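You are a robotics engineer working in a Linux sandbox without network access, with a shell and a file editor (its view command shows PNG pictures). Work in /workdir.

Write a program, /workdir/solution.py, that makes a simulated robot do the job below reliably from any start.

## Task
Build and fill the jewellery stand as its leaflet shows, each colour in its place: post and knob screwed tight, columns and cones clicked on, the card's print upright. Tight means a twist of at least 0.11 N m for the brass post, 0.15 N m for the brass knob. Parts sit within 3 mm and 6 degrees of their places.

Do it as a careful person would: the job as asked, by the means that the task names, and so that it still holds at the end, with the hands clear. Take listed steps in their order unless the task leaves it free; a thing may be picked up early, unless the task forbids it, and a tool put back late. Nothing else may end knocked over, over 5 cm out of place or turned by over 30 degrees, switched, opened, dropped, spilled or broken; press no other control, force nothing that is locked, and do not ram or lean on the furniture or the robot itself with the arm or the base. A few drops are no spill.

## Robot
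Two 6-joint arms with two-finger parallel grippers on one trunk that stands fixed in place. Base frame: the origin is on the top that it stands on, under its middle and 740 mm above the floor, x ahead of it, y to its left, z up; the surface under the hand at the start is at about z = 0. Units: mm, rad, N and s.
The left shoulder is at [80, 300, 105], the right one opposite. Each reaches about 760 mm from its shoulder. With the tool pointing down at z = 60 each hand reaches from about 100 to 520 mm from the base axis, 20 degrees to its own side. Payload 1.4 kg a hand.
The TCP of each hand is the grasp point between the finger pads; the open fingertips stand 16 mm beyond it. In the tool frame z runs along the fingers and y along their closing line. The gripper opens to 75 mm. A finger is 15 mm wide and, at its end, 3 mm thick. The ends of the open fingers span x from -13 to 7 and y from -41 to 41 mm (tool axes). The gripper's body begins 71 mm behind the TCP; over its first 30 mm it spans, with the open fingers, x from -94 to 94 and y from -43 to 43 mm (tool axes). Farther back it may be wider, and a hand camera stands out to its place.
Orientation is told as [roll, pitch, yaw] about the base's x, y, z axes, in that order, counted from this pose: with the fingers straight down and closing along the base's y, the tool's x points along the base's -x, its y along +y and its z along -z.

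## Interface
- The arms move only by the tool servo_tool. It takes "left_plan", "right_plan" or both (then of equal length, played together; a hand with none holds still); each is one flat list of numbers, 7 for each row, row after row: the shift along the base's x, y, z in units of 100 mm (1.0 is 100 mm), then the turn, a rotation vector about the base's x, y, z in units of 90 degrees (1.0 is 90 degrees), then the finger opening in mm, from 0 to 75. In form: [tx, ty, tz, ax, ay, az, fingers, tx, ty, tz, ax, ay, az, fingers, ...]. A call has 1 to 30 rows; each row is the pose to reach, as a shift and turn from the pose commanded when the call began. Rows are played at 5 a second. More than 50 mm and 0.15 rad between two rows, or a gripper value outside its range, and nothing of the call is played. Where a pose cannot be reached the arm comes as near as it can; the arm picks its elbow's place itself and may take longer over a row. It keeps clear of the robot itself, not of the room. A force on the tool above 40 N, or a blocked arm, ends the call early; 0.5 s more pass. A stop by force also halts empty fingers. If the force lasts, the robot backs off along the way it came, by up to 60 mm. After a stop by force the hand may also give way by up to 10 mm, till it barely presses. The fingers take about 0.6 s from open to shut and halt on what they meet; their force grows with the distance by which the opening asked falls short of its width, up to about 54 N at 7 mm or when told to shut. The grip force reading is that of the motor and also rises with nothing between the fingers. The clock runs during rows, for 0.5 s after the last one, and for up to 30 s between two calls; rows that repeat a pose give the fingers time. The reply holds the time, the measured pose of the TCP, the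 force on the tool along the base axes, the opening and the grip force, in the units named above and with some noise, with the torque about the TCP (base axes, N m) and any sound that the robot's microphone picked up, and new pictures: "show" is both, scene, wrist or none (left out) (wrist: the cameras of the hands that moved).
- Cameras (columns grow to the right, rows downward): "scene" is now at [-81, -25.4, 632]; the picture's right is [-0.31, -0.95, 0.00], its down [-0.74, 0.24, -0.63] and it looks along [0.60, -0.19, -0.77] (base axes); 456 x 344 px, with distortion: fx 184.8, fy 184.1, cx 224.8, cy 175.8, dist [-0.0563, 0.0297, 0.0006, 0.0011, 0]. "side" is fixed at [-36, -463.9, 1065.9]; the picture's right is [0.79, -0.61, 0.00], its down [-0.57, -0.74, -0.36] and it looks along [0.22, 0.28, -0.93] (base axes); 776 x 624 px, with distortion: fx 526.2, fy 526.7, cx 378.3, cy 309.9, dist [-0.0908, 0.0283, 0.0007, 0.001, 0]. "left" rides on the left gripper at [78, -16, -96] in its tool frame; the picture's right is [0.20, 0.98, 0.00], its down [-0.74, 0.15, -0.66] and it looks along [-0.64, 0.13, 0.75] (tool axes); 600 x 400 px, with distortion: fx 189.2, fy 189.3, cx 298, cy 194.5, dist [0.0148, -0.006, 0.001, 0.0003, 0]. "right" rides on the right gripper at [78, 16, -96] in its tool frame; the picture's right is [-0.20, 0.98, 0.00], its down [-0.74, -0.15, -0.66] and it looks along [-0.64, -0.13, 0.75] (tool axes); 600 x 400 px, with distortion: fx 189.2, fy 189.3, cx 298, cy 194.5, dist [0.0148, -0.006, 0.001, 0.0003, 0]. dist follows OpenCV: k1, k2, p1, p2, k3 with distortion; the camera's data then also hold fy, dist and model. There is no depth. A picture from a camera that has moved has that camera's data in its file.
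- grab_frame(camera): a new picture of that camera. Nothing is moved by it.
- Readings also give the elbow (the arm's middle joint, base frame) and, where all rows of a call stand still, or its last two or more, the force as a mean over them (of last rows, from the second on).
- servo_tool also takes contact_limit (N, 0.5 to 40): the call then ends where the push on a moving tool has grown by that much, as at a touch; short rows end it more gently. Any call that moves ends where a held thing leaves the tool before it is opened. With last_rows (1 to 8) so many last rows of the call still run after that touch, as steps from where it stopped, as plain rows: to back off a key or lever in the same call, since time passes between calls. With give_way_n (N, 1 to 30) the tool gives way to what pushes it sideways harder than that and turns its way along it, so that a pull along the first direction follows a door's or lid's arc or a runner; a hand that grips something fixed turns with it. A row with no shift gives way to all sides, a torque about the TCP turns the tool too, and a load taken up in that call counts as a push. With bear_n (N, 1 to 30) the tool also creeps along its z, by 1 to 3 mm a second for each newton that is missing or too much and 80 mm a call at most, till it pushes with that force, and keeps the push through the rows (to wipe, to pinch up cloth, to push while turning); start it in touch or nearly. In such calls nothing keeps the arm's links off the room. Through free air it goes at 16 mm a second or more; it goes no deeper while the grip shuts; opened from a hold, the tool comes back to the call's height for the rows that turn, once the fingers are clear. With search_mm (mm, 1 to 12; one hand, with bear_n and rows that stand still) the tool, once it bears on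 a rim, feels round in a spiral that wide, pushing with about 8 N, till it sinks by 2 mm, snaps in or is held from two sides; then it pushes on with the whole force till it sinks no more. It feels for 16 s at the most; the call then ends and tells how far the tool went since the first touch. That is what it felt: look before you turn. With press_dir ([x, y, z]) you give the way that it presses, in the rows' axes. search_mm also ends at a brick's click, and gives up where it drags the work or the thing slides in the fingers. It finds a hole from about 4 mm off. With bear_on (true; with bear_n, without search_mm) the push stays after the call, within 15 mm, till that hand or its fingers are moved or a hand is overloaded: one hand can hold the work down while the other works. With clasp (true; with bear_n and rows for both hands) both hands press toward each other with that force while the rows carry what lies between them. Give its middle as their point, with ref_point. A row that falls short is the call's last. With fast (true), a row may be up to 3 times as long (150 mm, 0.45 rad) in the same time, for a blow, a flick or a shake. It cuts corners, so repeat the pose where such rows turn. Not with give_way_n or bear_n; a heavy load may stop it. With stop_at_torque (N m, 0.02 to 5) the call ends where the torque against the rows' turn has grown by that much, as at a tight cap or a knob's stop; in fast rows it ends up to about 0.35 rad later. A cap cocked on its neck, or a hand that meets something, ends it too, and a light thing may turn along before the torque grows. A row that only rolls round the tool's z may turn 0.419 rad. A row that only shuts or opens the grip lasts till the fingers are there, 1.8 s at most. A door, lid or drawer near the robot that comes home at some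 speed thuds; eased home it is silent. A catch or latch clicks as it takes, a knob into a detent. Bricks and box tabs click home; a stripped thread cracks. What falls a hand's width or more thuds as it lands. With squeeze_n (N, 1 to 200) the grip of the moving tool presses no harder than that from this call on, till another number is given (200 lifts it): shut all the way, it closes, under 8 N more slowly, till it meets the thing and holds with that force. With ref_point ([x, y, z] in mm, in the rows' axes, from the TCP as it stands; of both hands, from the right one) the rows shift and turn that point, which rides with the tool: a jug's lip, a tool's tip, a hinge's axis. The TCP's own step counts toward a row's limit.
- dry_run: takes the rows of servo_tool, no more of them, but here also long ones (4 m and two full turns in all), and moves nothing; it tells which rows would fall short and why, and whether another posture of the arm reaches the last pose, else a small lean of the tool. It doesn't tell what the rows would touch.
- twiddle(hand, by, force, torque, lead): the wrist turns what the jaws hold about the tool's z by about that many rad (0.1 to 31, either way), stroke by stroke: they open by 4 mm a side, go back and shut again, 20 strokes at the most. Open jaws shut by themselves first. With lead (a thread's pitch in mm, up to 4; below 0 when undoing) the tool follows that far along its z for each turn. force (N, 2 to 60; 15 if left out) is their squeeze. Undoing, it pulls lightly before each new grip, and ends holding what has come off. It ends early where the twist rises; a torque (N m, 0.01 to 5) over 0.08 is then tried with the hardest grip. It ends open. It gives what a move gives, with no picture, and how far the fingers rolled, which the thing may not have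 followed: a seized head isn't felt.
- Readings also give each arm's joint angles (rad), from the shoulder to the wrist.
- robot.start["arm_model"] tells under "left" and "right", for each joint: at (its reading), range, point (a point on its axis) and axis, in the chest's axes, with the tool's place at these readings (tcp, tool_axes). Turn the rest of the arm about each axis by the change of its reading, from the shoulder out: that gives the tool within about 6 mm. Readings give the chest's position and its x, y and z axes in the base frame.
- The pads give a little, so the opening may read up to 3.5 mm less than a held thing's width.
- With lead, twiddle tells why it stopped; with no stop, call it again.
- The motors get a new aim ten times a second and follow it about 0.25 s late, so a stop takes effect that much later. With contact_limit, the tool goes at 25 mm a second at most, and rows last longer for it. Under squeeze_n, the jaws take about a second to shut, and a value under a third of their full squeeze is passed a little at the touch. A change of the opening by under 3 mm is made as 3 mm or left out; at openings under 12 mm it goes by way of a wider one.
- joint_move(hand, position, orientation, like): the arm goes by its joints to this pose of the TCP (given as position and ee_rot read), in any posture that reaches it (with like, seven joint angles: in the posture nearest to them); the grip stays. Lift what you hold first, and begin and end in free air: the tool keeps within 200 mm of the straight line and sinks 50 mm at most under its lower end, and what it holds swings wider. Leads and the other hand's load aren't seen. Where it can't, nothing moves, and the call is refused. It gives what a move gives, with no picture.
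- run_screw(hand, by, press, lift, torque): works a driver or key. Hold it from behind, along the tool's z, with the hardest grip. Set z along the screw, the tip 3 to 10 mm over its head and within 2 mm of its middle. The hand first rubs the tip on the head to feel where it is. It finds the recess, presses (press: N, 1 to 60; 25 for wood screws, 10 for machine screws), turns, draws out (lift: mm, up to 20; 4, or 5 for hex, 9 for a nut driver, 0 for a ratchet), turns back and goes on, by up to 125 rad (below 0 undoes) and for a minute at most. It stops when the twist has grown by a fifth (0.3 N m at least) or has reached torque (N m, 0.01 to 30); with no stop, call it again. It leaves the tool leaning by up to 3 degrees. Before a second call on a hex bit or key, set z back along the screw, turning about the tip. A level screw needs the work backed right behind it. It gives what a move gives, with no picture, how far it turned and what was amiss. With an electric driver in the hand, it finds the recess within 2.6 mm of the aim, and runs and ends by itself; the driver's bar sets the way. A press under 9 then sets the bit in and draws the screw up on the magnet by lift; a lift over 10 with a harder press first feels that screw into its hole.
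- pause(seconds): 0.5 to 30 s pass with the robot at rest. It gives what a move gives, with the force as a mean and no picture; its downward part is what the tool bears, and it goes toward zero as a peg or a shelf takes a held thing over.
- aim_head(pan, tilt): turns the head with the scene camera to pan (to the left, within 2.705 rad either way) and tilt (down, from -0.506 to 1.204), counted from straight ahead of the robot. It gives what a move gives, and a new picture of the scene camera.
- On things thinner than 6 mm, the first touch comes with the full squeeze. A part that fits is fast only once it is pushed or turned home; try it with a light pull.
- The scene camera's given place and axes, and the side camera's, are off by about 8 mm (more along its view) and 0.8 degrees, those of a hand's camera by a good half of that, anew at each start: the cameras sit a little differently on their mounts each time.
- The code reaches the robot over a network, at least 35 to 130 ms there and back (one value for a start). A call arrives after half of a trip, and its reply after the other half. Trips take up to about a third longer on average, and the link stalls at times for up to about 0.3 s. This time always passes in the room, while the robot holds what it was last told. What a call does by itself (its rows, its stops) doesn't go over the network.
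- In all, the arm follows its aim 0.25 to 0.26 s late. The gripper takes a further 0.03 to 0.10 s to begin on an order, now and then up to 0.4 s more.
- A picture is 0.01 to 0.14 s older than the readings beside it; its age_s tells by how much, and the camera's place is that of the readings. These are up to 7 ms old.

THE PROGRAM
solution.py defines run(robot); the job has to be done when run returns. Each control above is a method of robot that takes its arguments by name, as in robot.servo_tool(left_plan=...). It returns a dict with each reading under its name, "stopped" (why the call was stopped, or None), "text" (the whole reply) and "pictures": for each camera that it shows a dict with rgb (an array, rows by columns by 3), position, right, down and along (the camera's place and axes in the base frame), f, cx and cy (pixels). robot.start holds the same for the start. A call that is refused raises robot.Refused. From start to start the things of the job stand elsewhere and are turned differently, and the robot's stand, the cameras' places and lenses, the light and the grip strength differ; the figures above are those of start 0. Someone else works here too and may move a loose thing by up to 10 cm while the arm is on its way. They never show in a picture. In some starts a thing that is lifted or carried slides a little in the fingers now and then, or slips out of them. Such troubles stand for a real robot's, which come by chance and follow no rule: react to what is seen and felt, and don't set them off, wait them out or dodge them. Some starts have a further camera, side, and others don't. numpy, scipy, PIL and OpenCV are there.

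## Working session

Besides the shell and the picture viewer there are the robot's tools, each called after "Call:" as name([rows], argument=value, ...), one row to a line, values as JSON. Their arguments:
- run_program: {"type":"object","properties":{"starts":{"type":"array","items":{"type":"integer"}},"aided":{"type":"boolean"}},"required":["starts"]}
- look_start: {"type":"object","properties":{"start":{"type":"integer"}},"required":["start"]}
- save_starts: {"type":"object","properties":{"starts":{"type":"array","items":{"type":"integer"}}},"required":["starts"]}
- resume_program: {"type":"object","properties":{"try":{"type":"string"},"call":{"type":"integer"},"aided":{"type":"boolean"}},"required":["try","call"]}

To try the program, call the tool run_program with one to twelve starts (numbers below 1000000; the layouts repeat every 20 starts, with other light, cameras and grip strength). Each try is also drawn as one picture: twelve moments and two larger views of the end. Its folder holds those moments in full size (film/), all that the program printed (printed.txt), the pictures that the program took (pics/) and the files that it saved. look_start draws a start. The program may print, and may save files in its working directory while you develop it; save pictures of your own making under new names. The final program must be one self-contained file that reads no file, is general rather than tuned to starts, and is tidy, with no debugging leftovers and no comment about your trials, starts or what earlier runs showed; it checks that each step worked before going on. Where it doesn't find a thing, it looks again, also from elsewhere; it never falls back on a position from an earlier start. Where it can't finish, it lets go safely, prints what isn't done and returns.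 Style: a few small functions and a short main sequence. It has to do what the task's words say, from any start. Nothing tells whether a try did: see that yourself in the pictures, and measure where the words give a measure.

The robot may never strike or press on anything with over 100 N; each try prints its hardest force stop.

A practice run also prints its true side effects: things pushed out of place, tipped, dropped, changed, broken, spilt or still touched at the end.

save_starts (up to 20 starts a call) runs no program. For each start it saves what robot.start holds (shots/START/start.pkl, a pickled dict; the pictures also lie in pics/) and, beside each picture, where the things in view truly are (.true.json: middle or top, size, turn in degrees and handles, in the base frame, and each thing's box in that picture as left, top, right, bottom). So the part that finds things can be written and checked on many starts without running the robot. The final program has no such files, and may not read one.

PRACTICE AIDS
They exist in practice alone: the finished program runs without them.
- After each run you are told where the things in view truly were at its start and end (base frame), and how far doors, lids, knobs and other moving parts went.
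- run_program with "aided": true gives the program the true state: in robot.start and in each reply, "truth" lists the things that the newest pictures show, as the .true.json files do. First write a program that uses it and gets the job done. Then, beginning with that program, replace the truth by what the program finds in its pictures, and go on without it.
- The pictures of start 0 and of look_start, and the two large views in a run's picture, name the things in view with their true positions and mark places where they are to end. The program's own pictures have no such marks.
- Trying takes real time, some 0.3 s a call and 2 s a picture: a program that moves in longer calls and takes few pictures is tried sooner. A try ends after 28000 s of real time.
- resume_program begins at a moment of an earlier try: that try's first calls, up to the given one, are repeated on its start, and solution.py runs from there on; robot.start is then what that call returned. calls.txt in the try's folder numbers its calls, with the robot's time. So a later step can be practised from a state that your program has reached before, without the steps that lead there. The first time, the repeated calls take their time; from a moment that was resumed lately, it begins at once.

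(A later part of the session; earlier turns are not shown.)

```bash
cd /workdir && cat src/d_arm.py src/g_hand.py
```

```text
# ---------------------------------------------------------------- the arms

JOINT_RANGE = np.array([(-2.5, 2.5), (-1.536, 2.06), (0.035, 3.054), (-1.536, 1.536), (-1.536, 1.536), (-2.06, 2.06)])
STIFFNESS = vec(80, 80, 80, 10, 10, 10) * 1000    # of the joints, in N mm a rad
TOUCH, YIELD = 3.5, 1.0    # N that tell a touch from the joints' friction, and mm by which the readings go on at it
UPPER_ARM, FOREARM, FOREARM_ANGLE = 264.0, np.hypot(60, 245), np.arctan2(60, 245)
WRIST, TCP = 74.0, vec(44, 0, 166.2)
FEET = {"left": vec(60, 300, 0), "right": vec(60, -300, 0)}
# An arm's errors: offset and play of each joint, sag of three joints, shift and turn of the tool.
ARM_ERRORS = np.r_[[0] * 6, -0.0027, 0, 0, -0.001, -0.0015, -0.003, [0] * 9]
ARM_DOUBT = np.r_[[0.025] * 6, 0.001, 0.0015, 0.0015, 0.002, 0.002, 0.004, 0.006, 0.006, 0.015, [1.5] * 3, [0.005] * 3]


def forward(q):
    """Pose of the TCP from the arm's foot, for one set of joint angles or an array of them."""
    q1, q2, q3, q4, q5, q6 = np.moveaxis(q, -1, 0)
    links = [(UPPER_ARM, q2), (FOREARM, q2 + q3 - FOREARM_ANGLE), (WRIST, q2 + q3 + q4)]
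    out, up = 20 + sum(n * np.sin(a) for n, a in links), 105 + sum(n * np.cos(a) for n, a in links)
    R = about(2, q1) @ about(1, q2 + q3 + q4) @ about(0, q5) @ about(2, q6)
    return np.stack([out * np.cos(q1), out * np.sin(q1), up], -1) + R @ TCP, R


def backward(position, R):
    """Joint angles for a pose from the arm's foot, or for an array of poses; nan where it is too far."""
    x, y, z = np.moveaxis(position - R @ TCP, -1, 0)
    q1 = np.arctan2(y, x)
    M = about(2, -q1) @ R
    pitch = np.arctan2(M[..., 0, 2], M[..., 2, 2]) % (2 * np.pi)
    out, up = np.hypot(x, y) - 20 - WRIST * np.sin(pitch), z - 105 - WRIST * np.cos(pitch)
    cosine = (out ** 2 + up ** 2 - UPPER_ARM ** 2 - FOREARM ** 2) / (2 * UPPER_ARM * FOREARM)
    bend = np.arccos(np.where(np.abs(cosine) < 1, cosine, np.nan))
    q2 = np.arctan2(out, up) - np.arctan2(FOREARM * np.sin(bend), UPPER_ARM + FOREARM * np.cos(bend))
    q3 = bend + FOREARM_ANGLE
    q5, q6 = -np.arcsin(np.clip(M[..., 1, 2], -1, 1)), np.arctan2(M[..., 1, 0], M[..., 1, 1])
    return np.stack([q1, q2, q3, pitch - q2 - q3, q5, q6], -1)


def leeway(q):
    """How far joint angles are from the nearest limit or a stretched elbow; below 0 where out of reach."""
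    room = np.minimum(q - JOINT_RANGE[:, 0], JOINT_RANGE[:, 1] - q).min(-1)
    return np.nan_to_num(np.minimum(room, (q[..., 2] - FOREARM_ANGLE - 0.3) / 3), nan=-1)


def friction(q):
    """How far each joint stays behind its aim."""
    return vec(6.3, 7 + 0.03 * np.hypot(*forward(q)[0][:2]), 13.5, 11.5, 9.3, 10) / 1000


def joint_errors(q, sense, errors):
    """What is to be added to the readings q; sense tells which way each joint last moved."""
    elbow, forearm, hand = (np.sin(q[..., 1:n].sum(-1)) for n in (2, 3, 4))
    zero = 0 * elbow
    sag = np.stack([zero, errors[12] * (elbow + forearm - 1), errors[13] * (forearm - 1), errors[14] * hand, zero, zero], -1)
    return errors[:6] + errors[6:12] * sense + sag


def spaced(aims, pace, count=None):
    """Aims along the way through these, at most pace mm and a small turn apart; or so many of them."""
    fine = np.vstack([aims[0]] + [np.linspace(a, b, 25)[1:] for a, b in zip(aims, aims[1:])])
    positions, axes = forward(fine)
    turns = np.linalg.norm(np.diff(axes, axis=0), axis=(1, 2)) / np.sqrt(2)
    length = np.cumsum(np.maximum(np.linalg.norm(np.diff(positions, axis=0), axis=1) / pace, turns / 0.125) + 1e-9)
    marks = np.linspace(0, length[-1], 1 + (count or 1 + int(length[-1])))[1:]
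    return list(np.array([np.interp(marks, np.r_[0, length], joint) for joint in fine.T]).T)


class Arm:
    """One arm: where it truly is, and moves that allow for its errors and its friction."""

    def __init__(self, robot, side):
        self.robot, self.side, self.foot = robot, side, FEET[side]
        self.errors, self.opening, self.clicks = ARM_ERRORS, 75, 0
        self.held = self.gripped = None    # the thing in the tool frame: as last seen, and as it was taken
        self.origin = None    # the pose from which that was taken
        self.stance, self.shunned = None, []    # the pose at which it works, and those that have led to trouble
        self.note(robot.start)
        self.aim, self.bias = self.q.copy(), np.zeros(6)
        self.mount = compose(inverse(self.read_pose), View(robot.start["pictures"][side]).pose)

    def note(self, reply):
        roll, pitch, yaw = reply[self.side + "_ee_rot"]
        R = about(2, yaw) @ about(1, pitch) @ about(0, roll) @ about(1, np.pi)
        self.read_pose = (np.array(reply[self.side + "_position"], float), R)
        self.q = backward(self.read_pose[0] - self.foot, R)
        self.width, self.reply = reply[self.side + "_grip_width"], reply
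        self.clicks += "snap" in reply["text"]
        return reply

    @property
    def sense(self):
        return np.clip((self.aim - self.bias - self.q) / 0.008, -1, 1)

    def pose_at(self, q, sense=0.0, errors=None):
        """The tool's true pose at these readings."""
        errors = self.errors if errors is None else errors
        position, R = forward(q + joint_errors(q, sense, errors))
        return self.foot + position + R @ errors[15:18], R @ rot(errors[18:])

    @property
    def pose(self):
        return self.pose_at(self.q, self.sense)

    @property
    def angles(self):
        """The readings without the joints' play."""
        return self.q + self.errors[6:12] * self.sense

    def joints_for(self, pose):
        """The angles at which the tool truly has this pose, or these poses."""
        R = pose[1] @ rot(self.errors[18:]).T
        q = backward(pose[0] - self.foot - R @ self.errors[15:18], R)
        return q - joint_errors(q, 0, self.errors)

    def plan(self, aims):
        steps = [difference(forward(aim), forward(self.aim)) for aim in aims]
        rows = [np.r_[step[:3] / 100, step[3:] / (np.pi / 2), self.opening] for step in steps]
        return {self.side + "_plan": np.concatenate(rows).tolist()}

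    def can_go(self, corners, beyond):
        """Whether the robot finds this way, and then these readings, within reach and clear of itself."""
        aims = spaced([self.aim] + corners, 40, 30 - len(beyond)) + list(beyond)
        return not np.isnan(aims).any() and "short" not in self.robot.dry_run(**self.plan(aims))["text"]

    def send(self, aims, pace=40.0, rest=1, **options):
        """Plays these aims of the joints as rows, at pace mm a row at most."""
        rows = spaced([self.aim] + aims, pace) + [aims[-1]] * rest
        while rows:
            now, rows = rows[:30], rows[30:]
            wanted = {key: value for key, value in options.items() if key != "show" or not rows}
            reply = self.note(self.robot.servo_tool(**self.plan(now), **wanted))
            self.aim = now[-1]
            if reply["stopped"] or "out of reach" in reply["text"]:
                say("  STOP", brief(reply, self.side)) #D
                self.forget_aim()
                if "torque" in str(reply["stopped"]):
                    break
                if reply["stopped"] or len(rows) > rest or np.abs(aims[-1] - self.q).max() > 0.08:
                    raise Trouble(reply["stopped"] or "the arm fell short")
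                break
        return reply

    def forget_aim(self):
        """After the robot has changed the aim by itself, puts the aim where the arm is."""
        position, orientation, like = (self.reply[self.side + key] for key in ("_position", "_ee_rot", "_joint angles"))
        self.aim = self.q
        with contextlib.suppress(self.robot.Refused):
            self.note(self.robot.joint_move(hand=self.side, position=position, orientation=orientation, like=like))

    def follow(self, path, touch=False, **options):
        """Goes through these readings, each joint's aim ahead by its friction; in free air it learns what is left."""
        aims, at, way = [self.aim], self.angles, np.zeros(6)
        start = np.array([self.aim, self.q]) #D
        for q in path:
            moves = np.abs(q - at) > 0.002
            way, at = np.where(moves, np.sign(q - at), way), np.where(moves, q, at)
            aims.append(np.where(moves, q + self.bias + way * (friction(q) - self.errors[6:12]), aims[-1]))
        reply = self.send(aims[1:], **options)
        pickle.dump((self.side, touch, self.aim is aims[-1], start, np.array(path[-2:]), way, at, aims[-1], self.q, self.angles, self.bias, options.get("pace", 40), self.held.name if self.held else ""), open("moves.pkl", "ab")) #D
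        if not touch and self.aim is aims[-1]:
            self.bias = np.clip(self.bias + 0.6 * np.abs(way) * (at - self.angles), -0.03, 0.03)
        return reply

    def line(self, pose, step=8.0):
        """Readings along the straight way to a pose."""
        change = difference(pose, self.pose)
        count = 1 + int(max(np.linalg.norm(change[:3]) / step, np.linalg.norm(change[3:]) / 0.08))
        poses = [nudged(self.pose, change * k / count) for k in range(1, count + 1)]
        path = self.joints_for(stacked(poses))
        if leeway(path).min() < -0.02:
            raise Trouble("a pose is out of reach")
        return path

    def slide(self, pose, **options):
        return self.follow(self.line(pose), **options)

    def miss(self, pose, point=(0, 0, 0)):
        """How far a point of the tool is from where it would be at this pose."""
        return apply(self.pose, point) - apply(pose, point)

    def settle(self, pose, point=(0, 0, 0), within=0.9):
        """Corrects the tool's place till a point of it is where it would be at this pose."""
        for i in range(5):
            if np.linalg.norm(self.miss(pose, point) * [1, 1, 0.5]) < within:
                break
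            self.slide(pose)
        say("  settled", i, self.miss(pose, point), self.bias * 1000) #D

    def sink(self, pose, heights, point=(0, 0, 0), give=4.0):
        """Lowers a point of the tool through these heights above a pose, till it is held up by more than give mm.

        Returns the height at which it touches.
        """
        reached = np.inf
        for height in heights:
            self.slide(lifted(pose, height), pace=5, touch=True)
            before, reached = reached, self.miss(pose, point)[2]
            say("    sink %.1f %.1f" % (height, reached), self.reply[self.side + "_force"]) #D
            if reached > max(before - 1, height + give) and self.reply[self.side + "_force"][2] > TOUCH:
                break
        return reached + YIELD

    def straining(self, q, point=(0, 0, 0), force=0.0, torque=0.0):
        """The aim that, at these readings, presses a point of the tool down (N) and twists it clockwise (N m)."""
        def work(change):
            moved = forward(q + change)
            return -force * apply(moved, point)[2] - 1000 * torque * difference(moved, forward(q))[5]

        return q + self.bias + slopes(work, 6) / STIFFNESS

    def exert(self, q, **load):
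        return self.send([self.straining(q, **load)], pace=6, rest=3)

    def relax(self, **options):
        return self.send([self.q + self.bias], **options)

    def grip(self, opening, **options):
        self.opening = opening
        return self.send([self.aim], rest=3, **options)

    def balls(self, opening=None):
        """Balls (x, y, z, radius) that stand for the hand and what it holds, in the tool frame."""
        balls = [(x, y, -81, 10) for x in np.linspace(-84, -3, 5) for y in (-33, 0, 33)]
        balls += [(x, y, -97, 20) for x in (-74, -44, -13) for y in (-23, 23)]
        balls += [(-44, 0, z, 38) for z in (-125, -165, -205)] + [(30, 0, -108, 16), (78, self.mount[0][1], -103, 25)]
        for z, count in ((14, 2), (5, 3), (-6, 4), (-18, 5), (-31, 5), (-44, 6), (-57, 6)):
            r = np.interp(-z, (-16, 15, 52), (2.5, 6.5, 22)) / 2
            y = (self.opening if opening is None else opening) / 2 + r
            balls += [(x, s * y, z, r) for x in np.linspace(7 - r, 1.1 * z - 25.6 + r, count) for s in (1, -1)]
        return np.array(balls, float)

    def view(self):
        """The hand camera's picture in the last reply, or a new one."""
        pictures = self.reply["pictures"] or self.robot.grab_frame(camera=self.side)["pictures"]
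        view = View(pictures[self.side], compose(self.pose, self.mount))
        view.hide_hand(self.mount, self.width, 4)
        view.arm, view.q, view.sense = self, self.q, self.sense
        return view

    def camera_at(self, view, errors=None):
        return compose(self.pose_at(view.q, view.sense, errors), self.mount)

    def fit_mount(self, views):
        """Finds where the camera sits on the hand from how the open fingers show in these views."""
        jaws, doubt = [Thing("jaws", Jaws(self.width), "dark")], spread(3, 3, 3, 0.005, 0.005, 0.005)
        bare = [View(view.picture, self.mount) for view in views]
        start = np.median([seek(view, jaws, ORIGIN, doubt, (3, 2, 1.5)) for view in bare], 0)
        fits = [Fit(view, jaws, ORIGIN, doubt, reaches=(3, 2, 2), start=start) for view in bare]
        change = np.average([fit.change for fit in fits], 0, [fit.share ** 4 + 1e-9 for fit in fits])
        self.mount = compose(inverse(nudged(ORIGIN, change)), self.mount)
        for view in views:
            view.hide_hand(self.mount, self.width, 4)


class Gauge:
    """A Kalman filter over the base's place and the errors of both arms, fed with the hand cameras' pictures."""

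    def __init__(self, arms):
        self.arms, self.base = arms, None
        self.doubt = spread(0, 0, 0, *ARM_DOUBT, *ARM_DOUBT)

    def guess_base(self, pose):
        self.base, self.doubt[:3], self.doubt[:, :3] = pose, 0, 0
        self.doubt[:3, :3] = spread(15, 15, 0.03)

    def changed(self, change):
        base = nudged(self.base, vec(change[0], change[1], 0, 0, 0, change[2]))
        return base, {arm: arm.errors + part for arm, part in zip(self.arms, np.split(change[3:], 2))}

    def measure(self, view, pieces, others=(), landmark=None):
        """Fits the base in a view, or else pieces that stand about at the pose landmark, and learns from it.

        Returns their pose as this view shows it, or None.
        """
        arm, pose = view.arm, landmark or self.base
        camera = view.pose = arm.camera_at(view)

        def apparent(change):
            base, errors = self.changed(change[6:])
            true = nudged(arm.camera_at(view, errors[arm]), change[:6])
            return difference(compose(compose(camera, inverse(true)), landmark or base), pose)

        self.doubt[:3, :3] += spread(0.3, 0.3, 0.0015)
        shake, H = np.split(slopes(apparent, 6 + len(self.doubt)), [6], axis=1)
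        doubt = H @ self.doubt @ H.T + shake @ spread(0.7, 0.7, 0.7, 0.003, 0.003, 0.003) @ shake.T
        if landmark:
            doubt += spread(3, 3, 3, 0.05, 0.05, 0.05)
        fit = Fit(view, pieces, pose, doubt, others) if np.trace(doubt[:3, :3]) < 5 ** 2 else None
        if not fit or fit.share < 0.6:
            other = Fit(view, pieces, pose, doubt, others, start=seek(view, pieces, pose, doubt))
            fit = fit if fit and other.matched.sum() < 1.1 * fit.matched.sum() else other
        say("  gauge", pieces[0].name, self.convincing(fit, doubt), fit.matched.sum(), fit.open.sum(), fit.change * SC) #D
        if not self.convincing(fit, doubt):
            keep("gauge", view, pieces=pieces, pose=pose, doubt=doubt, others=others) #D
            return None
        gain = self.doubt @ H.T @ np.linalg.inv(doubt)
        self.doubt = self.doubt - gain @ (doubt - fit.doubt) @ gain.T
        self.base, errors = self.changed(gain @ fit.change)
        for each in self.arms:
            each.errors = errors[each]
        view.pose = arm.camera_at(view)
        return compose(compose(view.pose, inverse(camera)), fit.pose)

    @staticmethod
    def convincing(fit, doubt):
        """Whether enough of the first piece and of the others match; an unlikely change has to match better."""
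        if fit.matched[0] < 18 or (len(fit.matched) > 1 and fit.matched[1:].sum() < 25):
            return False
        surprise = fit.change @ np.linalg.solve(doubt, fit.change)
        return surprise < 60 and fit.share > (0.3 if surprise < 20 and np.trace(doubt[:3, :3]) < 5 ** 2 else 0.45)


# ---------------------------------------------------------------- taking and letting go

class Grip:
    """How a kind of part is held.

    The pads meet it at this height, where it is width thick, and the fingertips go depth below that.
    The fingers come to it with this opening. If it has fallen over, they take it at its waist.
    """

    def __init__(self, height, depth, width, opening, waist=0.0):
        self.height, self.depth, self.width, self.opening, self.waist = height, depth, width, opening, waist

    def tool(self, foot, yaw, lean):
        """The tool's pose on a part that stands at foot; higher, if the hand would meet the table."""
        R = hand_axes(yaw, lean)
        pad = UP * (16 - (self.depth - 6 * abs(np.sin(lean))) / np.cos(lean))
        return foot + UP * max(self.height, HEADROOM + R[2] @ pad - underside(R)) - R @ pad, R


GRIPS = {POST: Grip(87.5, 14, 21.3, 50, 50), DISH: Grip(10, 8, 72, 75, 9), KNOB: Grip(24, 13, 25, 45, 24),
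         COLUMN: Grip(50, 16, 49.4, 75, 40), BANGLE: Grip(8, 6.5, 70, 75, 8), CONE: Grip(22, 8.5, 13.4, 40, 5),
         RING: Grip(5, 3.8, 23, 42, 5), CARD: Grip(36, 10, 3, 24)}
CONE_NECK = Grip(33, 8.5, 13, 40)    # where the hand cannot get lower, close to its own shoulder
LEANS = np.arange(-9, 9) * 0.1
HEADROOM = 7.0     # mm that the gripper's body stays above the table
BEST_LEAN = 0.2    # puts the fingertips straight under the wrist, so that pressing does not bend it


def underside(R):
    """How high the lowest point of the gripper's body and the camera is above the TCP, at these tool axes."""
    return min(R[2] @ vec(-94, 0, -61), R[2] @ vec(78, 0, -103) - 25)


def grip_for(thing):
    """The grip on a thing as it stands or lies, and the foot that this grip counts from."""
    grip = GRIPS[thing.shape]
    if not thing.fallen:
        cramped = thing.shape is CONE and np.linalg.norm(thing.pose[0] - FEET["right"]) < 110
        return CONE_NECK if cramped else grip, thing.pose[0]
    waist, (radii, levels) = apply(thing.pose, UP * grip.waist), thing.shape.profile.T
    height, width = waist[2] - thing.bottom, 2 * np.interp(grip.waist, levels, radii)
    return Grip(height, min(height - 1.5, 12), width, grip.opening), waist - UP * height


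def yaws_for(thing):
    """The yaws at which the fingers can close on a thing: across a card, or across the axis of a part that lies."""
    if thing.shape is CARD:
        return yaw_of(thing.pose[1]) + vec(0, np.pi)
    if thing.fallen and thing.tilt < np.pi - 0.25:
        return np.arctan2(*thing.pose[1][1::-1, 2]) + vec(0, np.pi)
    return np.radians(np.arange(0, 360, 15))


def rise_over(thing):
    """How far the hand has to be above its grip on a thing for the fingertips to be level with the top."""
    grip = grip_for(thing)[0]
    return thing.top - thing.bottom - grip.height + grip.depth


def costs_on(cell, arm, thing, poses, rise):
    """The stance costs of tool poses on a thing; the thing and what it rests on are no obstacles."""
    grip, foot = grip_for(thing)
    obstacles = [other for other in cell.things() if other.distance(foot) > 5]
    return stance_costs(arm, poses, rise, grip.opening, obstacles)


def upright_lean(held):
    """The tool's lean at which the held part is upright."""
    return np.arctan2(-held.pose[1][0, 2], -held.pose[1][2, 2])


def resting_lean(held):
    """The lean that rests the held part on the table as near to upright as the hand allows, and the tilt that is left."""
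    leans, points = np.r_[upright_lean(held), np.arange(-1, 1.2, 0.04)], held.balls[:, :3]
    free = [lean for lean, R in zip(leans, hand_axes(0, leans)) if underside(R) > (points @ R[2]).min() + 4 and abs(lean) < 1.2]
    return min(((lean, abs(wrap(lean - leans[0]))) for lean in free), key=lambda option: option[1], default=(0.0, np.pi))


def grips_on(cell, arm, thing, rise):
    """All tool poses that grip a thing, and their costs by lean and yaw. One that has fallen has to be turned up by them."""
    grip, foot = grip_for(thing)
    poses = [grip.tool(foot, yaw, lean) for lean in LEANS for yaw in yaws_for(thing)]
    costs = costs_on(cell, arm, thing, poses, rise)
    if thing.fallen or grip.height < 15:
        costs += [100 * (position[2] + underside(R) < foot[2] + HEADROOM + 0.1) for position, R in poses]
    if thing.fallen:
        costs += [25 * resting_lean(thing.carried(inverse(pose)))[1] for pose in poses]
    return poses, costs.reshape(len(LEANS), -1) + 3 * np.abs(LEANS - BEST_LEAN)[:, None]


def tool_for(held, seat, yaw):
    """The tool pose, heading about along yaw, that stands the held part upright on a seat."""
    R = hand_axes(yaw, upright_lean(held))
    R = rot(np.cross(R @ held.pose[1][:, 2], seat[1][:, 2])) @ R
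    if held.shape is CARD:
        R = about(2, wrap(2 * (yaw_of(seat[1]) - yaw_of(R @ held.pose[1]))) / 2) @ R
    return seat[0] - R @ held.pose[0], R


def ways_to_stand(cell, seat, rise):
    """The tool poses that stand the held part on a seat, the best first."""
    thing = cell.arm.held.at(seat)
    poses = [tool_for(cell.arm.held, seat, yaw) for yaw in yaws_for(thing)]
    return ranked(poses, costs_on(cell, cell.arm, thing, poses, rise))


def sight_held(cell, view):
    """Finds how the part sits in the hand. Returns how far it has slid in the fingers, and how well it was seen."""
    arm = view.arm
    tool = compose(view.pose, inverse(arm.mount))
    axes = np.kron(np.eye(2), tool[1])
    near, far = (axes @ spread(1.5 * k, 0.5, 1.5 * k, 0.012, 0.03 * k, 0.012) @ axes.T for k in (1, 3))
    fit, wide = Fit(view, [arm.gripped], tool, near, cell.things()), locate(view, [arm.gripped], tool, far, cell.things())
    slid = wide.share > max(0.6, fit.share + 0.15) and wide.matched[0] > fit.matched[0] + 8
    keep("held", view, pieces=[arm.gripped], pose=tool, doubt=near, others=cell.things()) #D
    say("  held", fit.matched, fit.open, axes.T @ fit.change * SC, "SLID" * int(slid), wide.matched, axes.T @ wide.change * SC, "w", arm.width) #D
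    if slid or fit.matched[0] > 10:
        arm.held = arm.gripped.carried(compose(inverse(tool), (wide if slid else fit).pose))
    if slid:
        arm.gripped = arm.held
    return slid * np.linalg.norm(wide.change[:3]), (wide if slid else fit).share


def close_in(cell, part, piece, stance):
    """Goes by sight to just above the grip on a piece, and returns that grip."""
    arm, (yaw, lean) = cell.arm, heading(stance[1])
    for doubt in (6, 2, 2, 2):
        before = part.pose[0]
        if not cell.sight(arm.view(), part, doubt, min(doubt, 3)):
            raise Trouble(f"the {piece.name} is not where it was")
        thing, steady = piece.carried(part.pose), doubt == 2 and np.linalg.norm(part.pose[0] - before) < 3.5
        grip, foot = grip_for(thing)
        stance = grip.tool(foot, min(yaws_for(thing), key=lambda other: abs(wrap(other - yaw))), lean)
        arm.slide(over(stance, rise_over(thing) + 4), pace=10, show="none" if steady else "wrist")
        if steady:
            break
    arm.settle(over(stance, rise_over(thing) + 4), within=float(np.clip((grip.opening - grip.width) / 6, 0.6, 1.2)))
    return stance


def go_down(arm, part, piece, stance, on_floor):
    """Lowers the open fingers round a piece. Beside a flat one they feel for the floor, which corrects its place."""
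    thing = piece.carried(part.pose)
    grip = grip_for(thing)[0]
    if on_floor and grip.height < 16:
        felt = arm.sink(stance, np.arange(rise_over(thing), -20, -3)) + grip.height - grip.depth
        say("  floor %.1f" % felt) #D
        if felt > 10:
            raise Trouble(f"the fingers do not get down beside the {piece.name}")
        ray = unit(apply(stance, arm.mount[0]) - thing.middle)
        shift = felt * (UP + level(ray) * ray[2] / (ray[2] ** 2 + 0.06))
        stance, part.pose = ((pose[0] + shift, pose[1]) for pose in (stance, part.pose))
    else:
        arm.slide(stance, pace=6, touch=True)
    if arm.miss(stance)[2] < grip.depth:
        arm.settle(stance, within=2)
    say("  down", arm.miss(stance) @ stance[1], brief(arm.reply, arm.side)) #D
    if arm.miss(stance)[2] > 4:
        raise Trouble(f"the fingers do not get down beside the {piece.name}")


def grasp(cell, part, piece):
    """Shuts the fingers on a piece and lifts it."""
    arm, thing = cell.arm, piece.carried(part.pose)
    grip, (position, R) = grip_for(thing)[0], thing.carried(inverse(arm.pose)).pose
    arm.grip(0, squeeze_n=200)
    say("  shut", brief(arm.reply, arm.side)) #D
    if not max(grip.width - 4.5, 0.8) < arm.width < grip.width + 2:
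        arm.grip(grip.opening)
        raise Trouble(f"the fingers have not got the {piece.name}")
    arm.held = arm.gripped = piece.at((position * [1, 0, 1], about(1, np.arctan2(R[0, 2], R[2, 2]))))
    arm.origin = thing.pose
    cell.take(part, piece)
    cell.withdraw(show="wrist")


def pick(cell, step):
    """Takes up the part for a step, if possible with a grip that also suits its place.

    One that had fallen over, or that hangs by a poor grip, is stood on the table instead.
    """
    part = cell.find(step.piece.name)
    arm, piece = cell.arm, part.piece(step.piece.name)
    thing, on_place = piece.carried(part.pose), part is cell.part_at(step.piece)
    rise = max(rise_over(thing) + 10, step.rise * on_place)
    poses, costs = grips_on(cell, arm, thing, rise)
    if arm is cell.right and not thing.fallen:
        later = grips_on(cell, arm, step.piece.carried(cell.gauge.base), step.rise)[1]
        costs += np.minimum(later.min(1, keepdims=True), 30)
    say("pick", piece.name, arm.side, thing.pose[0], "tilt %.2f" % thing.tilt, "cost %.1f" % costs.min(), "t%.0f" % arm.reply["time"]) #D
    if costs.min() >= 100:
        part.lose()
    arm.opening = GRIPS[piece.shape].opening
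    stance = close_in(cell, part, piece, cell.reach(ranked(poses, costs.ravel()), rise, show="wrist"))
    go_down(arm, part, piece, stance, not on_place)
    grasp(cell, part, piece)
    slid, seen = sight_held(cell, arm.view())
    if thing.fallen or (part.dropped and seen < 0.4):
        set_aside(cell)
        cell.loose[0].dropped = True
    elif slid > 15 and thing.bottom < 5 and not part.pieces:
        put_down(cell, level(thing.pose[0]), heading(stance[1])[0])


def lower(arm, stance, top, bottom):
    """Lowers the held part, in small steps near these two heights above a pose. Returns the height at which it touches."""
    heights = [height for height in np.arange(top - 3, bottom - 10, -3.0) if not bottom + 8 < height < top - 13]
    return arm.sink(stance, heights, arm.held.pose[0], 2.5 if arm.held.shape is POST else 3.5)


def let_go(cell):
    """Opens the hand on a part that stands, and lifts it clear."""
    arm = cell.arm
    arm.relax()
    part = cell.give_back(arm)
    arm.grip(GRIPS[part.pieces[0].shape].opening)
    cell.withdraw(show="wrist")


def resting_pose(held, spot, yaw):
    """The tool pose that rests the held part on a spot of the table."""
    R = hand_axes(yaw, resting_lean(held)[0])
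    thing = held.carried((np.zeros(3), R))
    return spot - level(thing.middle) - UP * thing.bottom, R


def put_down(cell, spot, yaw):
    """Lowers the held part onto the table, and lets go of it."""
    arm, stance = cell.arm, resting_pose(cell.arm.held, spot, yaw)
    arm.sink(stance, np.arange(11, -17, -3), arm.held.middle)
    cell.hover = max(cell.hover, arm.held.carried(arm.pose).top + 20)
    let_go(cell)


def set_aside(cell):
    """Stands the held part on a free spot of the table that is handy for the right arm."""
    arm, things, held = cell.arm, cell.things(), cell.arm.held
    spots = np.array(list(itertools.product(np.arange(80, 460, 15), np.arange(-600, 120, 15), [0.0])))
    gaps = np.min([thing.distance(spots + UP * 5) for thing in things], 0) - held.shape.radius
    strain = sum(np.abs(np.linalg.norm(spots - each.foot, axis=1) - 290) ** 2 for each in {arm, cell.right}) / 100
    costs = strain + 4 * np.maximum(45 - gaps, 0) + np.linalg.norm(spots - arm.pose[0], axis=1) / 10 + 1e4 * (gaps < 12)
    say("aside", held.name, arm.side, spots[np.argmin(costs)], "gap %.0f" % gaps[np.argmin(costs)], "lean %.2f left %.2f" % resting_lean(held)) #D

    def stances(spot):
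        poses = [resting_pose(held, spot, yaw) for yaw in np.radians(np.arange(0, 360, 15))]
        return ranked(poses, stance_costs(arm, poses, 25, GRIPS[held.shape].opening, things))[:3]

    stance = cell.reach((pose for spot in ranked(spots, costs / 100) for pose in stances(spot)), 25, show="wrist")
    sight_held(cell, arm.view())
    put_down(cell, level(apply(stance, held.middle)), heading(stance[1])[0])
```

```bash
cd /workdir && cat src/h_steps.py src/z_main.py
```

```text
# ---------------------------------------------------------------- the leaflet's steps

THREAD, CLICK = "thread", "click"
PUSHES = (15, 21, 27, 33)    # N, tried in turn till a part clicks
# Where to try, forward and to the left, till a part goes onto its peg.
NUDGES = [(0, 0), (0, 0), (-1.5, 0), (1.5, 0), (0, 1.5), (0, -1.5), (0, 0), (-3, 0), (3, 0),
          (-1.5, 2), (1.5, -2), (1.5, 2), (-1.5, -2), (-4.5, 0), (4.5, 0)]
# How much nearer to the camera than their outlines show the parts are when held.
NEARER = {"post": 1.2, "dish": 0.5, "knob": 2.5, "cone": -0.5, "card": 1,
          "red bangle": -0.5, "blue bangle": 0.3, "yellow bangle": -1.2, "white bangle": -0.8,
          "green bangle": 0.8, "purple bangle": -0.6, "gold ring": -1.2, "pink ring": -1.2, "teal ring": -1.2}


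class Step:
    """A part and its place on the base.

    peg is the height of what it goes over there, and rest how high it stays till its fastening is made.
    """

    def __init__(self, name, place, peg, rest=0.0, fastening=None):
        self.piece = next(part.piece(name) for part in kit() if part.piece(name)).at((place, EYE))
        self.peg, self.rise, self.rest, self.fastening = peg, peg + 12, rest, fastening
        self.play = 4.0 if self.piece.shape is RING else 2.0    # mm that it may seem off; a ring is centred by its cone


def leaflet_steps():
    steps = [Step("post", POST_PLACE, 11.4, 3.9, THREAD), Step("dish", POST_PLACE + UP * 90.3, 16),
             Step("knob", POST_PLACE + UP * 92.6, 11.3, 6, THREAD)]
    steps += [Step("column", place, 21, 3, CLICK) for place in COLUMN_PLACES]
    for height, colours in ((0, ("red", "blue")), (16, ("yellow", "white")), (32, ("green", "purple"))):
        steps += [Step(colour + " bangle", place + UP * height, 81.5 - height) for colour, place in zip(colours, COLUMN_PLACES)]
    steps += [Step("cone", place, 10, 2.5, CLICK) for place in CONE_PLACES]
    steps += [Step(colour + " ring", place + UP * 10.5, 33.5) for colour, place in zip(("gold", "pink", "teal"), CONE_PLACES)]
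    return steps + [Step("card", CARD_PLACE, 11)]


def fetch(cell, step):
    """Gets the part into the right hand, by way of the table if its first grip does not suit its place.

    Returns the tool poses that put it there.
    """
    for _ in range(8):
        if not cell.arm.held:
            pick(cell, step)
            continue
        stances = cell.arm is cell.right and ways_to_stand(cell, compose(cell.gauge.base, step.piece.pose), step.rise)
        if stances and not (step.fastening and abs(heading(stances[0][1])[1] - BEST_LEAN) > 0.45):
            return stances
        set_aside(cell)
    raise Trouble(f"no grip on the {step.piece.name} suits its place")


def shifted(stance, forward_left):
    return stance[0] + about(2, heading(stance[1])[0]) @ vec(*forward_left, 0), stance[1]


def aim(cell, step, stance):
    """Corrects the tool pose that has the held part on its place, from the newest picture of both."""
    arm = cell.right
    view = arm.view()
    base = cell.sight_base(view, [arm.held.carried(arm.pose)])
    if not base:
        raise Trouble("the base is not where it was")
    sight_held(cell, view)
    stance = tool_for(arm.held, compose(base, step.piece.pose), heading(stance[1])[0])
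    return shifted(stance, (NEARER.get(arm.held.name, 0), 0))


def stance_below(arm, stance):
    """The pose, shifted sideways to where the held part is."""
    return stance[0] + level(arm.miss(stance, arm.held.pose[0])), stance[1]


def draw_along(arm, stance, height):
    """Draws the card, which stands on an end of its slot, to and fro till it drops. Returns its new height."""
    for shift in np.r_[-1.5:-8:-1.5, -3:8:1.5]:
        arm.slide(lifted(shifted(stance, (shift, 0)), height - 6), pace=2, touch=True)
        say("    draw", shift, arm.miss(stance, arm.held.pose[0]) @ about(2, heading(stance[1])[0])) #D
        if arm.miss(stance, arm.held.pose[0])[2] < height - 3.5:
            return lower(arm, stance_below(arm, stance), height - 3, 0)
    return height


def engage(cell, step, stance):
    """Lowers the held part by sight, and here and there round that aim, till it goes onto its peg. Returns that pose."""
    arm = cell.right
    tried = stance = aim(cell, step, stance)
    for nudge in NUDGES:
        arm.slide(lifted(tried, step.peg + 5), pace=8, show="wrist")
        stance = aim(cell, step, stance)
        tried = shifted(stance, nudge)
        arm.settle(lifted(tried, step.peg + 4), arm.held.pose[0])
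        height = lower(arm, tried, step.peg, step.rest)
        say("  peck", nudge, "at", arm.miss(stance, arm.held.pose[0]) @ about(2, heading(stance[1])[0]), "depth %.1f" % (step.peg - height), brief(arm.reply)) #D
        if step.piece.shape is CARD and 4 < height < step.peg - 1.5:
            height = draw_along(arm, tried, height)
        if height < step.rest + min(0.5 * (step.peg - step.rest), 4):
            off = arm.miss(aim(cell, step, stance), arm.held.pose[0])
            say("  engaged", off @ about(2, heading(stance[1])[0])) #D
            if np.linalg.norm(level(off)) < 5:
                return stance_below(arm, stance)
    raise Trouble(f"the {step.piece.name} does not go on")


def lay(cell, step, stance):
    """Lowers the held hoop over its column or cone, and centres it there."""
    arm = cell.right
    arm.slide(lifted(aim(cell, step, stance), step.peg + 4), pace=8, show="wrist")
    stance = aim(cell, step, stance)
    arm.settle(lifted(stance, step.peg + 3), arm.held.pose[0], 1.5)
    height = lower(arm, stance, step.peg, 0)
    say("  laid", arm.miss(stance, arm.held.pose[0]), brief(arm.reply)) #D
    if height > 8:
        raise Trouble(f"the {step.piece.name} does not go down")
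    if step.piece.shape is BANGLE:
        arm.slide(lifted(stance, height + 3), pace=8, show="wrist")
        first = stance #D
        stance = aim(cell, step, stance)
        say("  second", (stance[0] - first[0]) @ about(2, heading(stance[1])[0]), "felt %.1f" % height, "yaw %.2f" % (heading(stance[1])[0] - yaw_of(cell.gauge.base[1]))) #D
        arm.settle(lifted(stance, 1.5), arm.held.pose[0])
        say("  centred", arm.miss(stance, arm.held.pose[0]), brief(arm.reply)) #D


def click_on(arm, stance, clicks):
    """Presses the held part down, harder and harder, till the arm has heard more clicks or it withstands a light pull."""
    foot = arm.held.pose[0]
    for force in PUSHES:
        if arm.clicks == clicks:
            arm.exert(arm.joints_for(stance), point=foot, force=force)
            say("  press", force, arm.miss(stance, foot), brief(arm.reply)) #D
    if arm.clicks == clicks:
        arm.exert(arm.joints_for(stance), point=foot, force=-10)
        say("  pull", arm.miss(stance, foot), brief(arm.reply)) #D
        if arm.miss(stance, foot)[2] > 3:
            raise Trouble(f"the {arm.held.name} does not click on")


def put(cell, step):
    """Fetches the part and leaves it on its place, or on its thread."""
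    stances = fetch(cell, step)
    say("put", step.piece.name, "t%.0f" % cell.right.reply["time"]) #D
    stance = cell.reach(stances, step.rise, PUSHES[-2] * (step.fastening == CLICK), show="wrist")
    clicks = cell.right.clicks
    stance = (lay if step.piece.shape in (BANGLE, RING) else engage)(cell, step, stance)
    if step.fastening == CLICK:
        click_on(cell.right, stance, clicks)
    let_go(cell)


def sight_placed(cell, step, view):
    """The fit of a part about its place in a view, or None if it is not to be seen there."""
    base = cell.sight_base(view, [step.piece.carried(cell.gauge.base)])
    if not base:
        return None
    sideways, upward = (2, 0.4) if step.piece.shape in (BANGLE, RING) else (0.5, 3)
    doubt = spread(sideways, sideways, upward, 0.01, 0.01, 0.02)
    fit = locate(view, [step.piece.at(ORIGIN)], compose(base, step.piece.pose), doubt, [t.carried(base) for t in cell.built])
    say("  placed", step.piece.name, fit.matched, fit.open, np.kron(np.eye(2), base[1]).T @ fit.change * SC) #D
    keep("placed", view, pieces=[step.piece.at(ORIGIN)], pose=compose(base, step.piece.pose), doubt=doubt, others=[t.carried(base) for t in cell.built]) #D
    return fit if fit.share > 0.4 and fit.matched[0] > 12 else None


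def card_in_slot(cell, view):
    """Whether a view from the front shows the card in its slot: it hides the far rail and not the near one."""
    base = cell.sight_base(view, [Thing("card", CARD, "light", CARD_PLACE).carried(cell.gauge.base)])
    if not base or (apply(inverse(base), view.pose[0]) - CARD_PLACE)[1] > -50:
        return False
    near, far = ([CARD_PLACE + (x, y, z) for x in range(-15, 16, 3)] for y, z in ((-6.8, 7), (5, 11)))
    near, far = (sample(view.likeness("brass"), view.project(apply(base, rail))).mean() for rail in (near, far))
    say("  rails", near, far) #D
    return near - far > 0.4


def in_place(cell, step, raised=0.0):
    """Whether the part stands on its place, or no more than raised above it. It looks from elsewhere before it says no."""
    spot, fits = apply(cell.gauge.base, step.piece.pose[0]), []
    for turn in (None, 0.5, -0.5):
        view = cell.right.view() if turn is None else cell.look(cell.right, spot, turn, 0.3, spot[2] + 170)
        if step.piece.shape is CARD:
            if card_in_slot(cell, view):
                return True
        elif fit := sight_placed(cell, step, view):
            fits.append(fit)
            off = np.average([each.change[:2] for each in fits], 0, [each.matched[0] for each in fits])
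            if np.hypot(*off) < step.play and -3.5 < fit.change[2] < raised + 2.7:
                return True
    return False


def widest_stroke(cell, thing):
    """The lean and the yaws, in clockwise order, of the widest turn that the hand can make round a thing."""
    arm, foot, strokes = cell.right, thing.pose[0], []
    yaws = np.arctan2(*(foot - arm.foot)[1::-1]) + np.arange(1.65, -1.66, -0.1)
    for lean in (0, 0.1, 0.2, 0.3):
        costs = costs_on(cell, arm, thing, [GRIPS[thing.shape].tool(foot, yaw, lean) for yaw in yaws], 0)
        barred = np.r_[-1, np.flatnonzero(costs >= 100), len(yaws)]
        widest = np.argmax(np.diff(barred))
        strokes.append((lean, yaws[barred[widest] + 1:barred[widest + 1]]))
    return max(strokes, key=lambda stroke: len(stroke[1]))


def withstands_twist(arm):
    """Twists the gripped part on in small turns. Tells whether it took well over the twist asked for plus the wrist's friction."""
    arm.relax()
    arm.grip(0, squeeze_n=200)
    (position, R), twists = arm.pose, []
    while len(twists) < 16 and all(0.16 < twist < 0.42 for twist in twists):
        before = arm.q[5] #D
        q = arm.joints_for((position, about(2, heading(arm.pose[1])[0] - heading(R)[0]) @ R))
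        twists.append(arm.exert(np.r_[q[:5], arm.q[5] - arm.bias[5]], torque=0.7)[arm.side + "_moment"][2])
        say("  twist", "%.0f" % ((arm.q[5] - before) * 1e3), brief(arm.reply)) #D
    return twists[-1] >= 0.42 or min(twists) > 0.16 and np.mean(twists[-8:]) > 0.27


def tighten(cell, step):
    """Screws down the part that stands on its thread, stroke by stroke, till it is tight."""
    arm, grip = cell.right, GRIPS[step.piece.shape]
    thing = step.piece.carried(lifted(cell.gauge.base, step.rest))
    lean, yaws = widest_stroke(cell, thing)
    say("tighten", step.piece.name, lean, len(yaws), "t%.0f" % arm.reply["time"]) #D
    if len(yaws) < 8:
        raise Trouble(f"there is no room to turn the {thing.name}")

    def stroke(foot):
        return arm.joints_for(stacked([grip.tool(foot, yaw, lean) for yaw in yaws]))

    foot, rise, arm.opening = thing.pose[0], rise_over(thing) + 6, grip.opening
    poses, costs = grips_on(cell, arm, thing, rise)
    arm.slide(cell.reach(ranked(poses, costs.ravel()), rise), pace=10)
    for _ in range(900 // len(yaws)):
        arm.follow(stroke(foot)[np.argmin(np.abs(stroke(foot) - arm.q).sum(1))::-1], show="wrist")
        fit = sight_placed(cell, step, arm.view())
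        foot = fit.pose[0] if fit else foot
        arm.settle(grip.tool(foot, yaws[0], lean), within=1.2)
        arm.grip(0, squeeze_n=28)
        if abs(arm.width - grip.width) > 4.5:
            arm.grip(grip.opening)
            raise Trouble(f"the fingers have not got the {thing.name}")
        stopped = arm.follow(stroke(foot - UP * 1.5)[1:], touch=True, stop_at_torque=0.15)["stopped"]
        say("  stroke", arm.miss(grip.tool(foot, heading(arm.pose[1])[0], lean)), "%.2f" % (yaws[0] - heading(arm.pose[1])[0]), brief(arm.reply)) #D
        tight = (stopped or not fit or fit.change[2] < 1.2) and withstands_twist(arm)
        arm.relax()
        arm.grip(grip.opening)
        if tight:
            return cell.withdraw(show="wrist")
    raise Trouble(f"the {thing.name} does not get tight")


def assemble(cell, step):
    """Does one step of the leaflet, or what an earlier attempt has left of it."""
    loose = step.rest if step.fastening == THREAD else 0
    if not (cell.part_at(step.piece) and in_place(cell, step, loose)):
        put(cell, step)
        if not in_place(cell, step, loose):
            step.play += 0.2 * (step.play < 2.7)
            raise Trouble(f"the {step.piece.name} is not on its place")
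    if step.fastening == THREAD:
        tighten(cell, step)
        if not in_place(cell, step):
            raise Trouble(f"the {step.piece.name} is not screwed right down")
    cell.loose.remove(cell.part_at(step.piece))
    cell.built.append(step.piece)


# ---------------------------------------------------------------- the job

def back_off(cell):
    """Stops pushing, notices a part that has slipped out, opens a hand that holds no loose part and lifts it."""
    arm = cell.arm
    arm.relax()
    if arm.held and arm.width < 0.8:
        say("DROPPED", arm.held.name, arm.pose[0]) #D
        cell.give_back(arm, dropped=True)
    if not arm.held and arm.opening == 0:
        arm.grip(min(arm.width + 20, 75))
    cell.withdraw()


def recover(cell):
    """After trouble, gets the hand clear, makes sure of the base and sets down what the hand holds."""
    arm = cell.arm
    arm.shunned += [arm.stance] if arm.stance else []
    back_off(cell)
    if arm is cell.right and cell.gauge.base:
        cell.check_base()
    if arm.held and arm.held.shape is not CARD:
        set_aside(cell)


def persist(cell, action, *arguments, attempts=7):
    """Does an action, and again after trouble."""
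    for attempt in range(attempts):
        try:
            if attempt:
                recover(cell)
            return action(cell, *arguments)
        except (Trouble, cell.robot.Refused) as trouble:
            say("TROUBLE", repr(trouble)[:300], "t%.0f" % cell.arm.reply["time"]) #D
            reason = str(trouble)
    raise Trouble(reason)


def finish(cell):
    """Leaves the hands empty and clear of the work."""
    back_off(cell)
    if cell.arm.held:
        set_aside(cell)
    cell.park()


def run(robot):
    cell, steps = Cell(robot), leaflet_steps()
    try:
        persist(cell, Cell.survey, attempts=3)
        while steps:
            persist(cell, assemble, steps[0])
            steps.pop(0)
    except Trouble as trouble:
        print(f"Stopped: {trouble}. Not done: {', '.join(step.piece.name for step in steps)}.")
    with contextlib.suppress(Trouble):
        persist(cell, finish, attempts=3)
    say("END", len(steps), "t%.0f" % cell.arm.reply["time"], "cpu %.0f" % __import__("time").process_time()) #D
```

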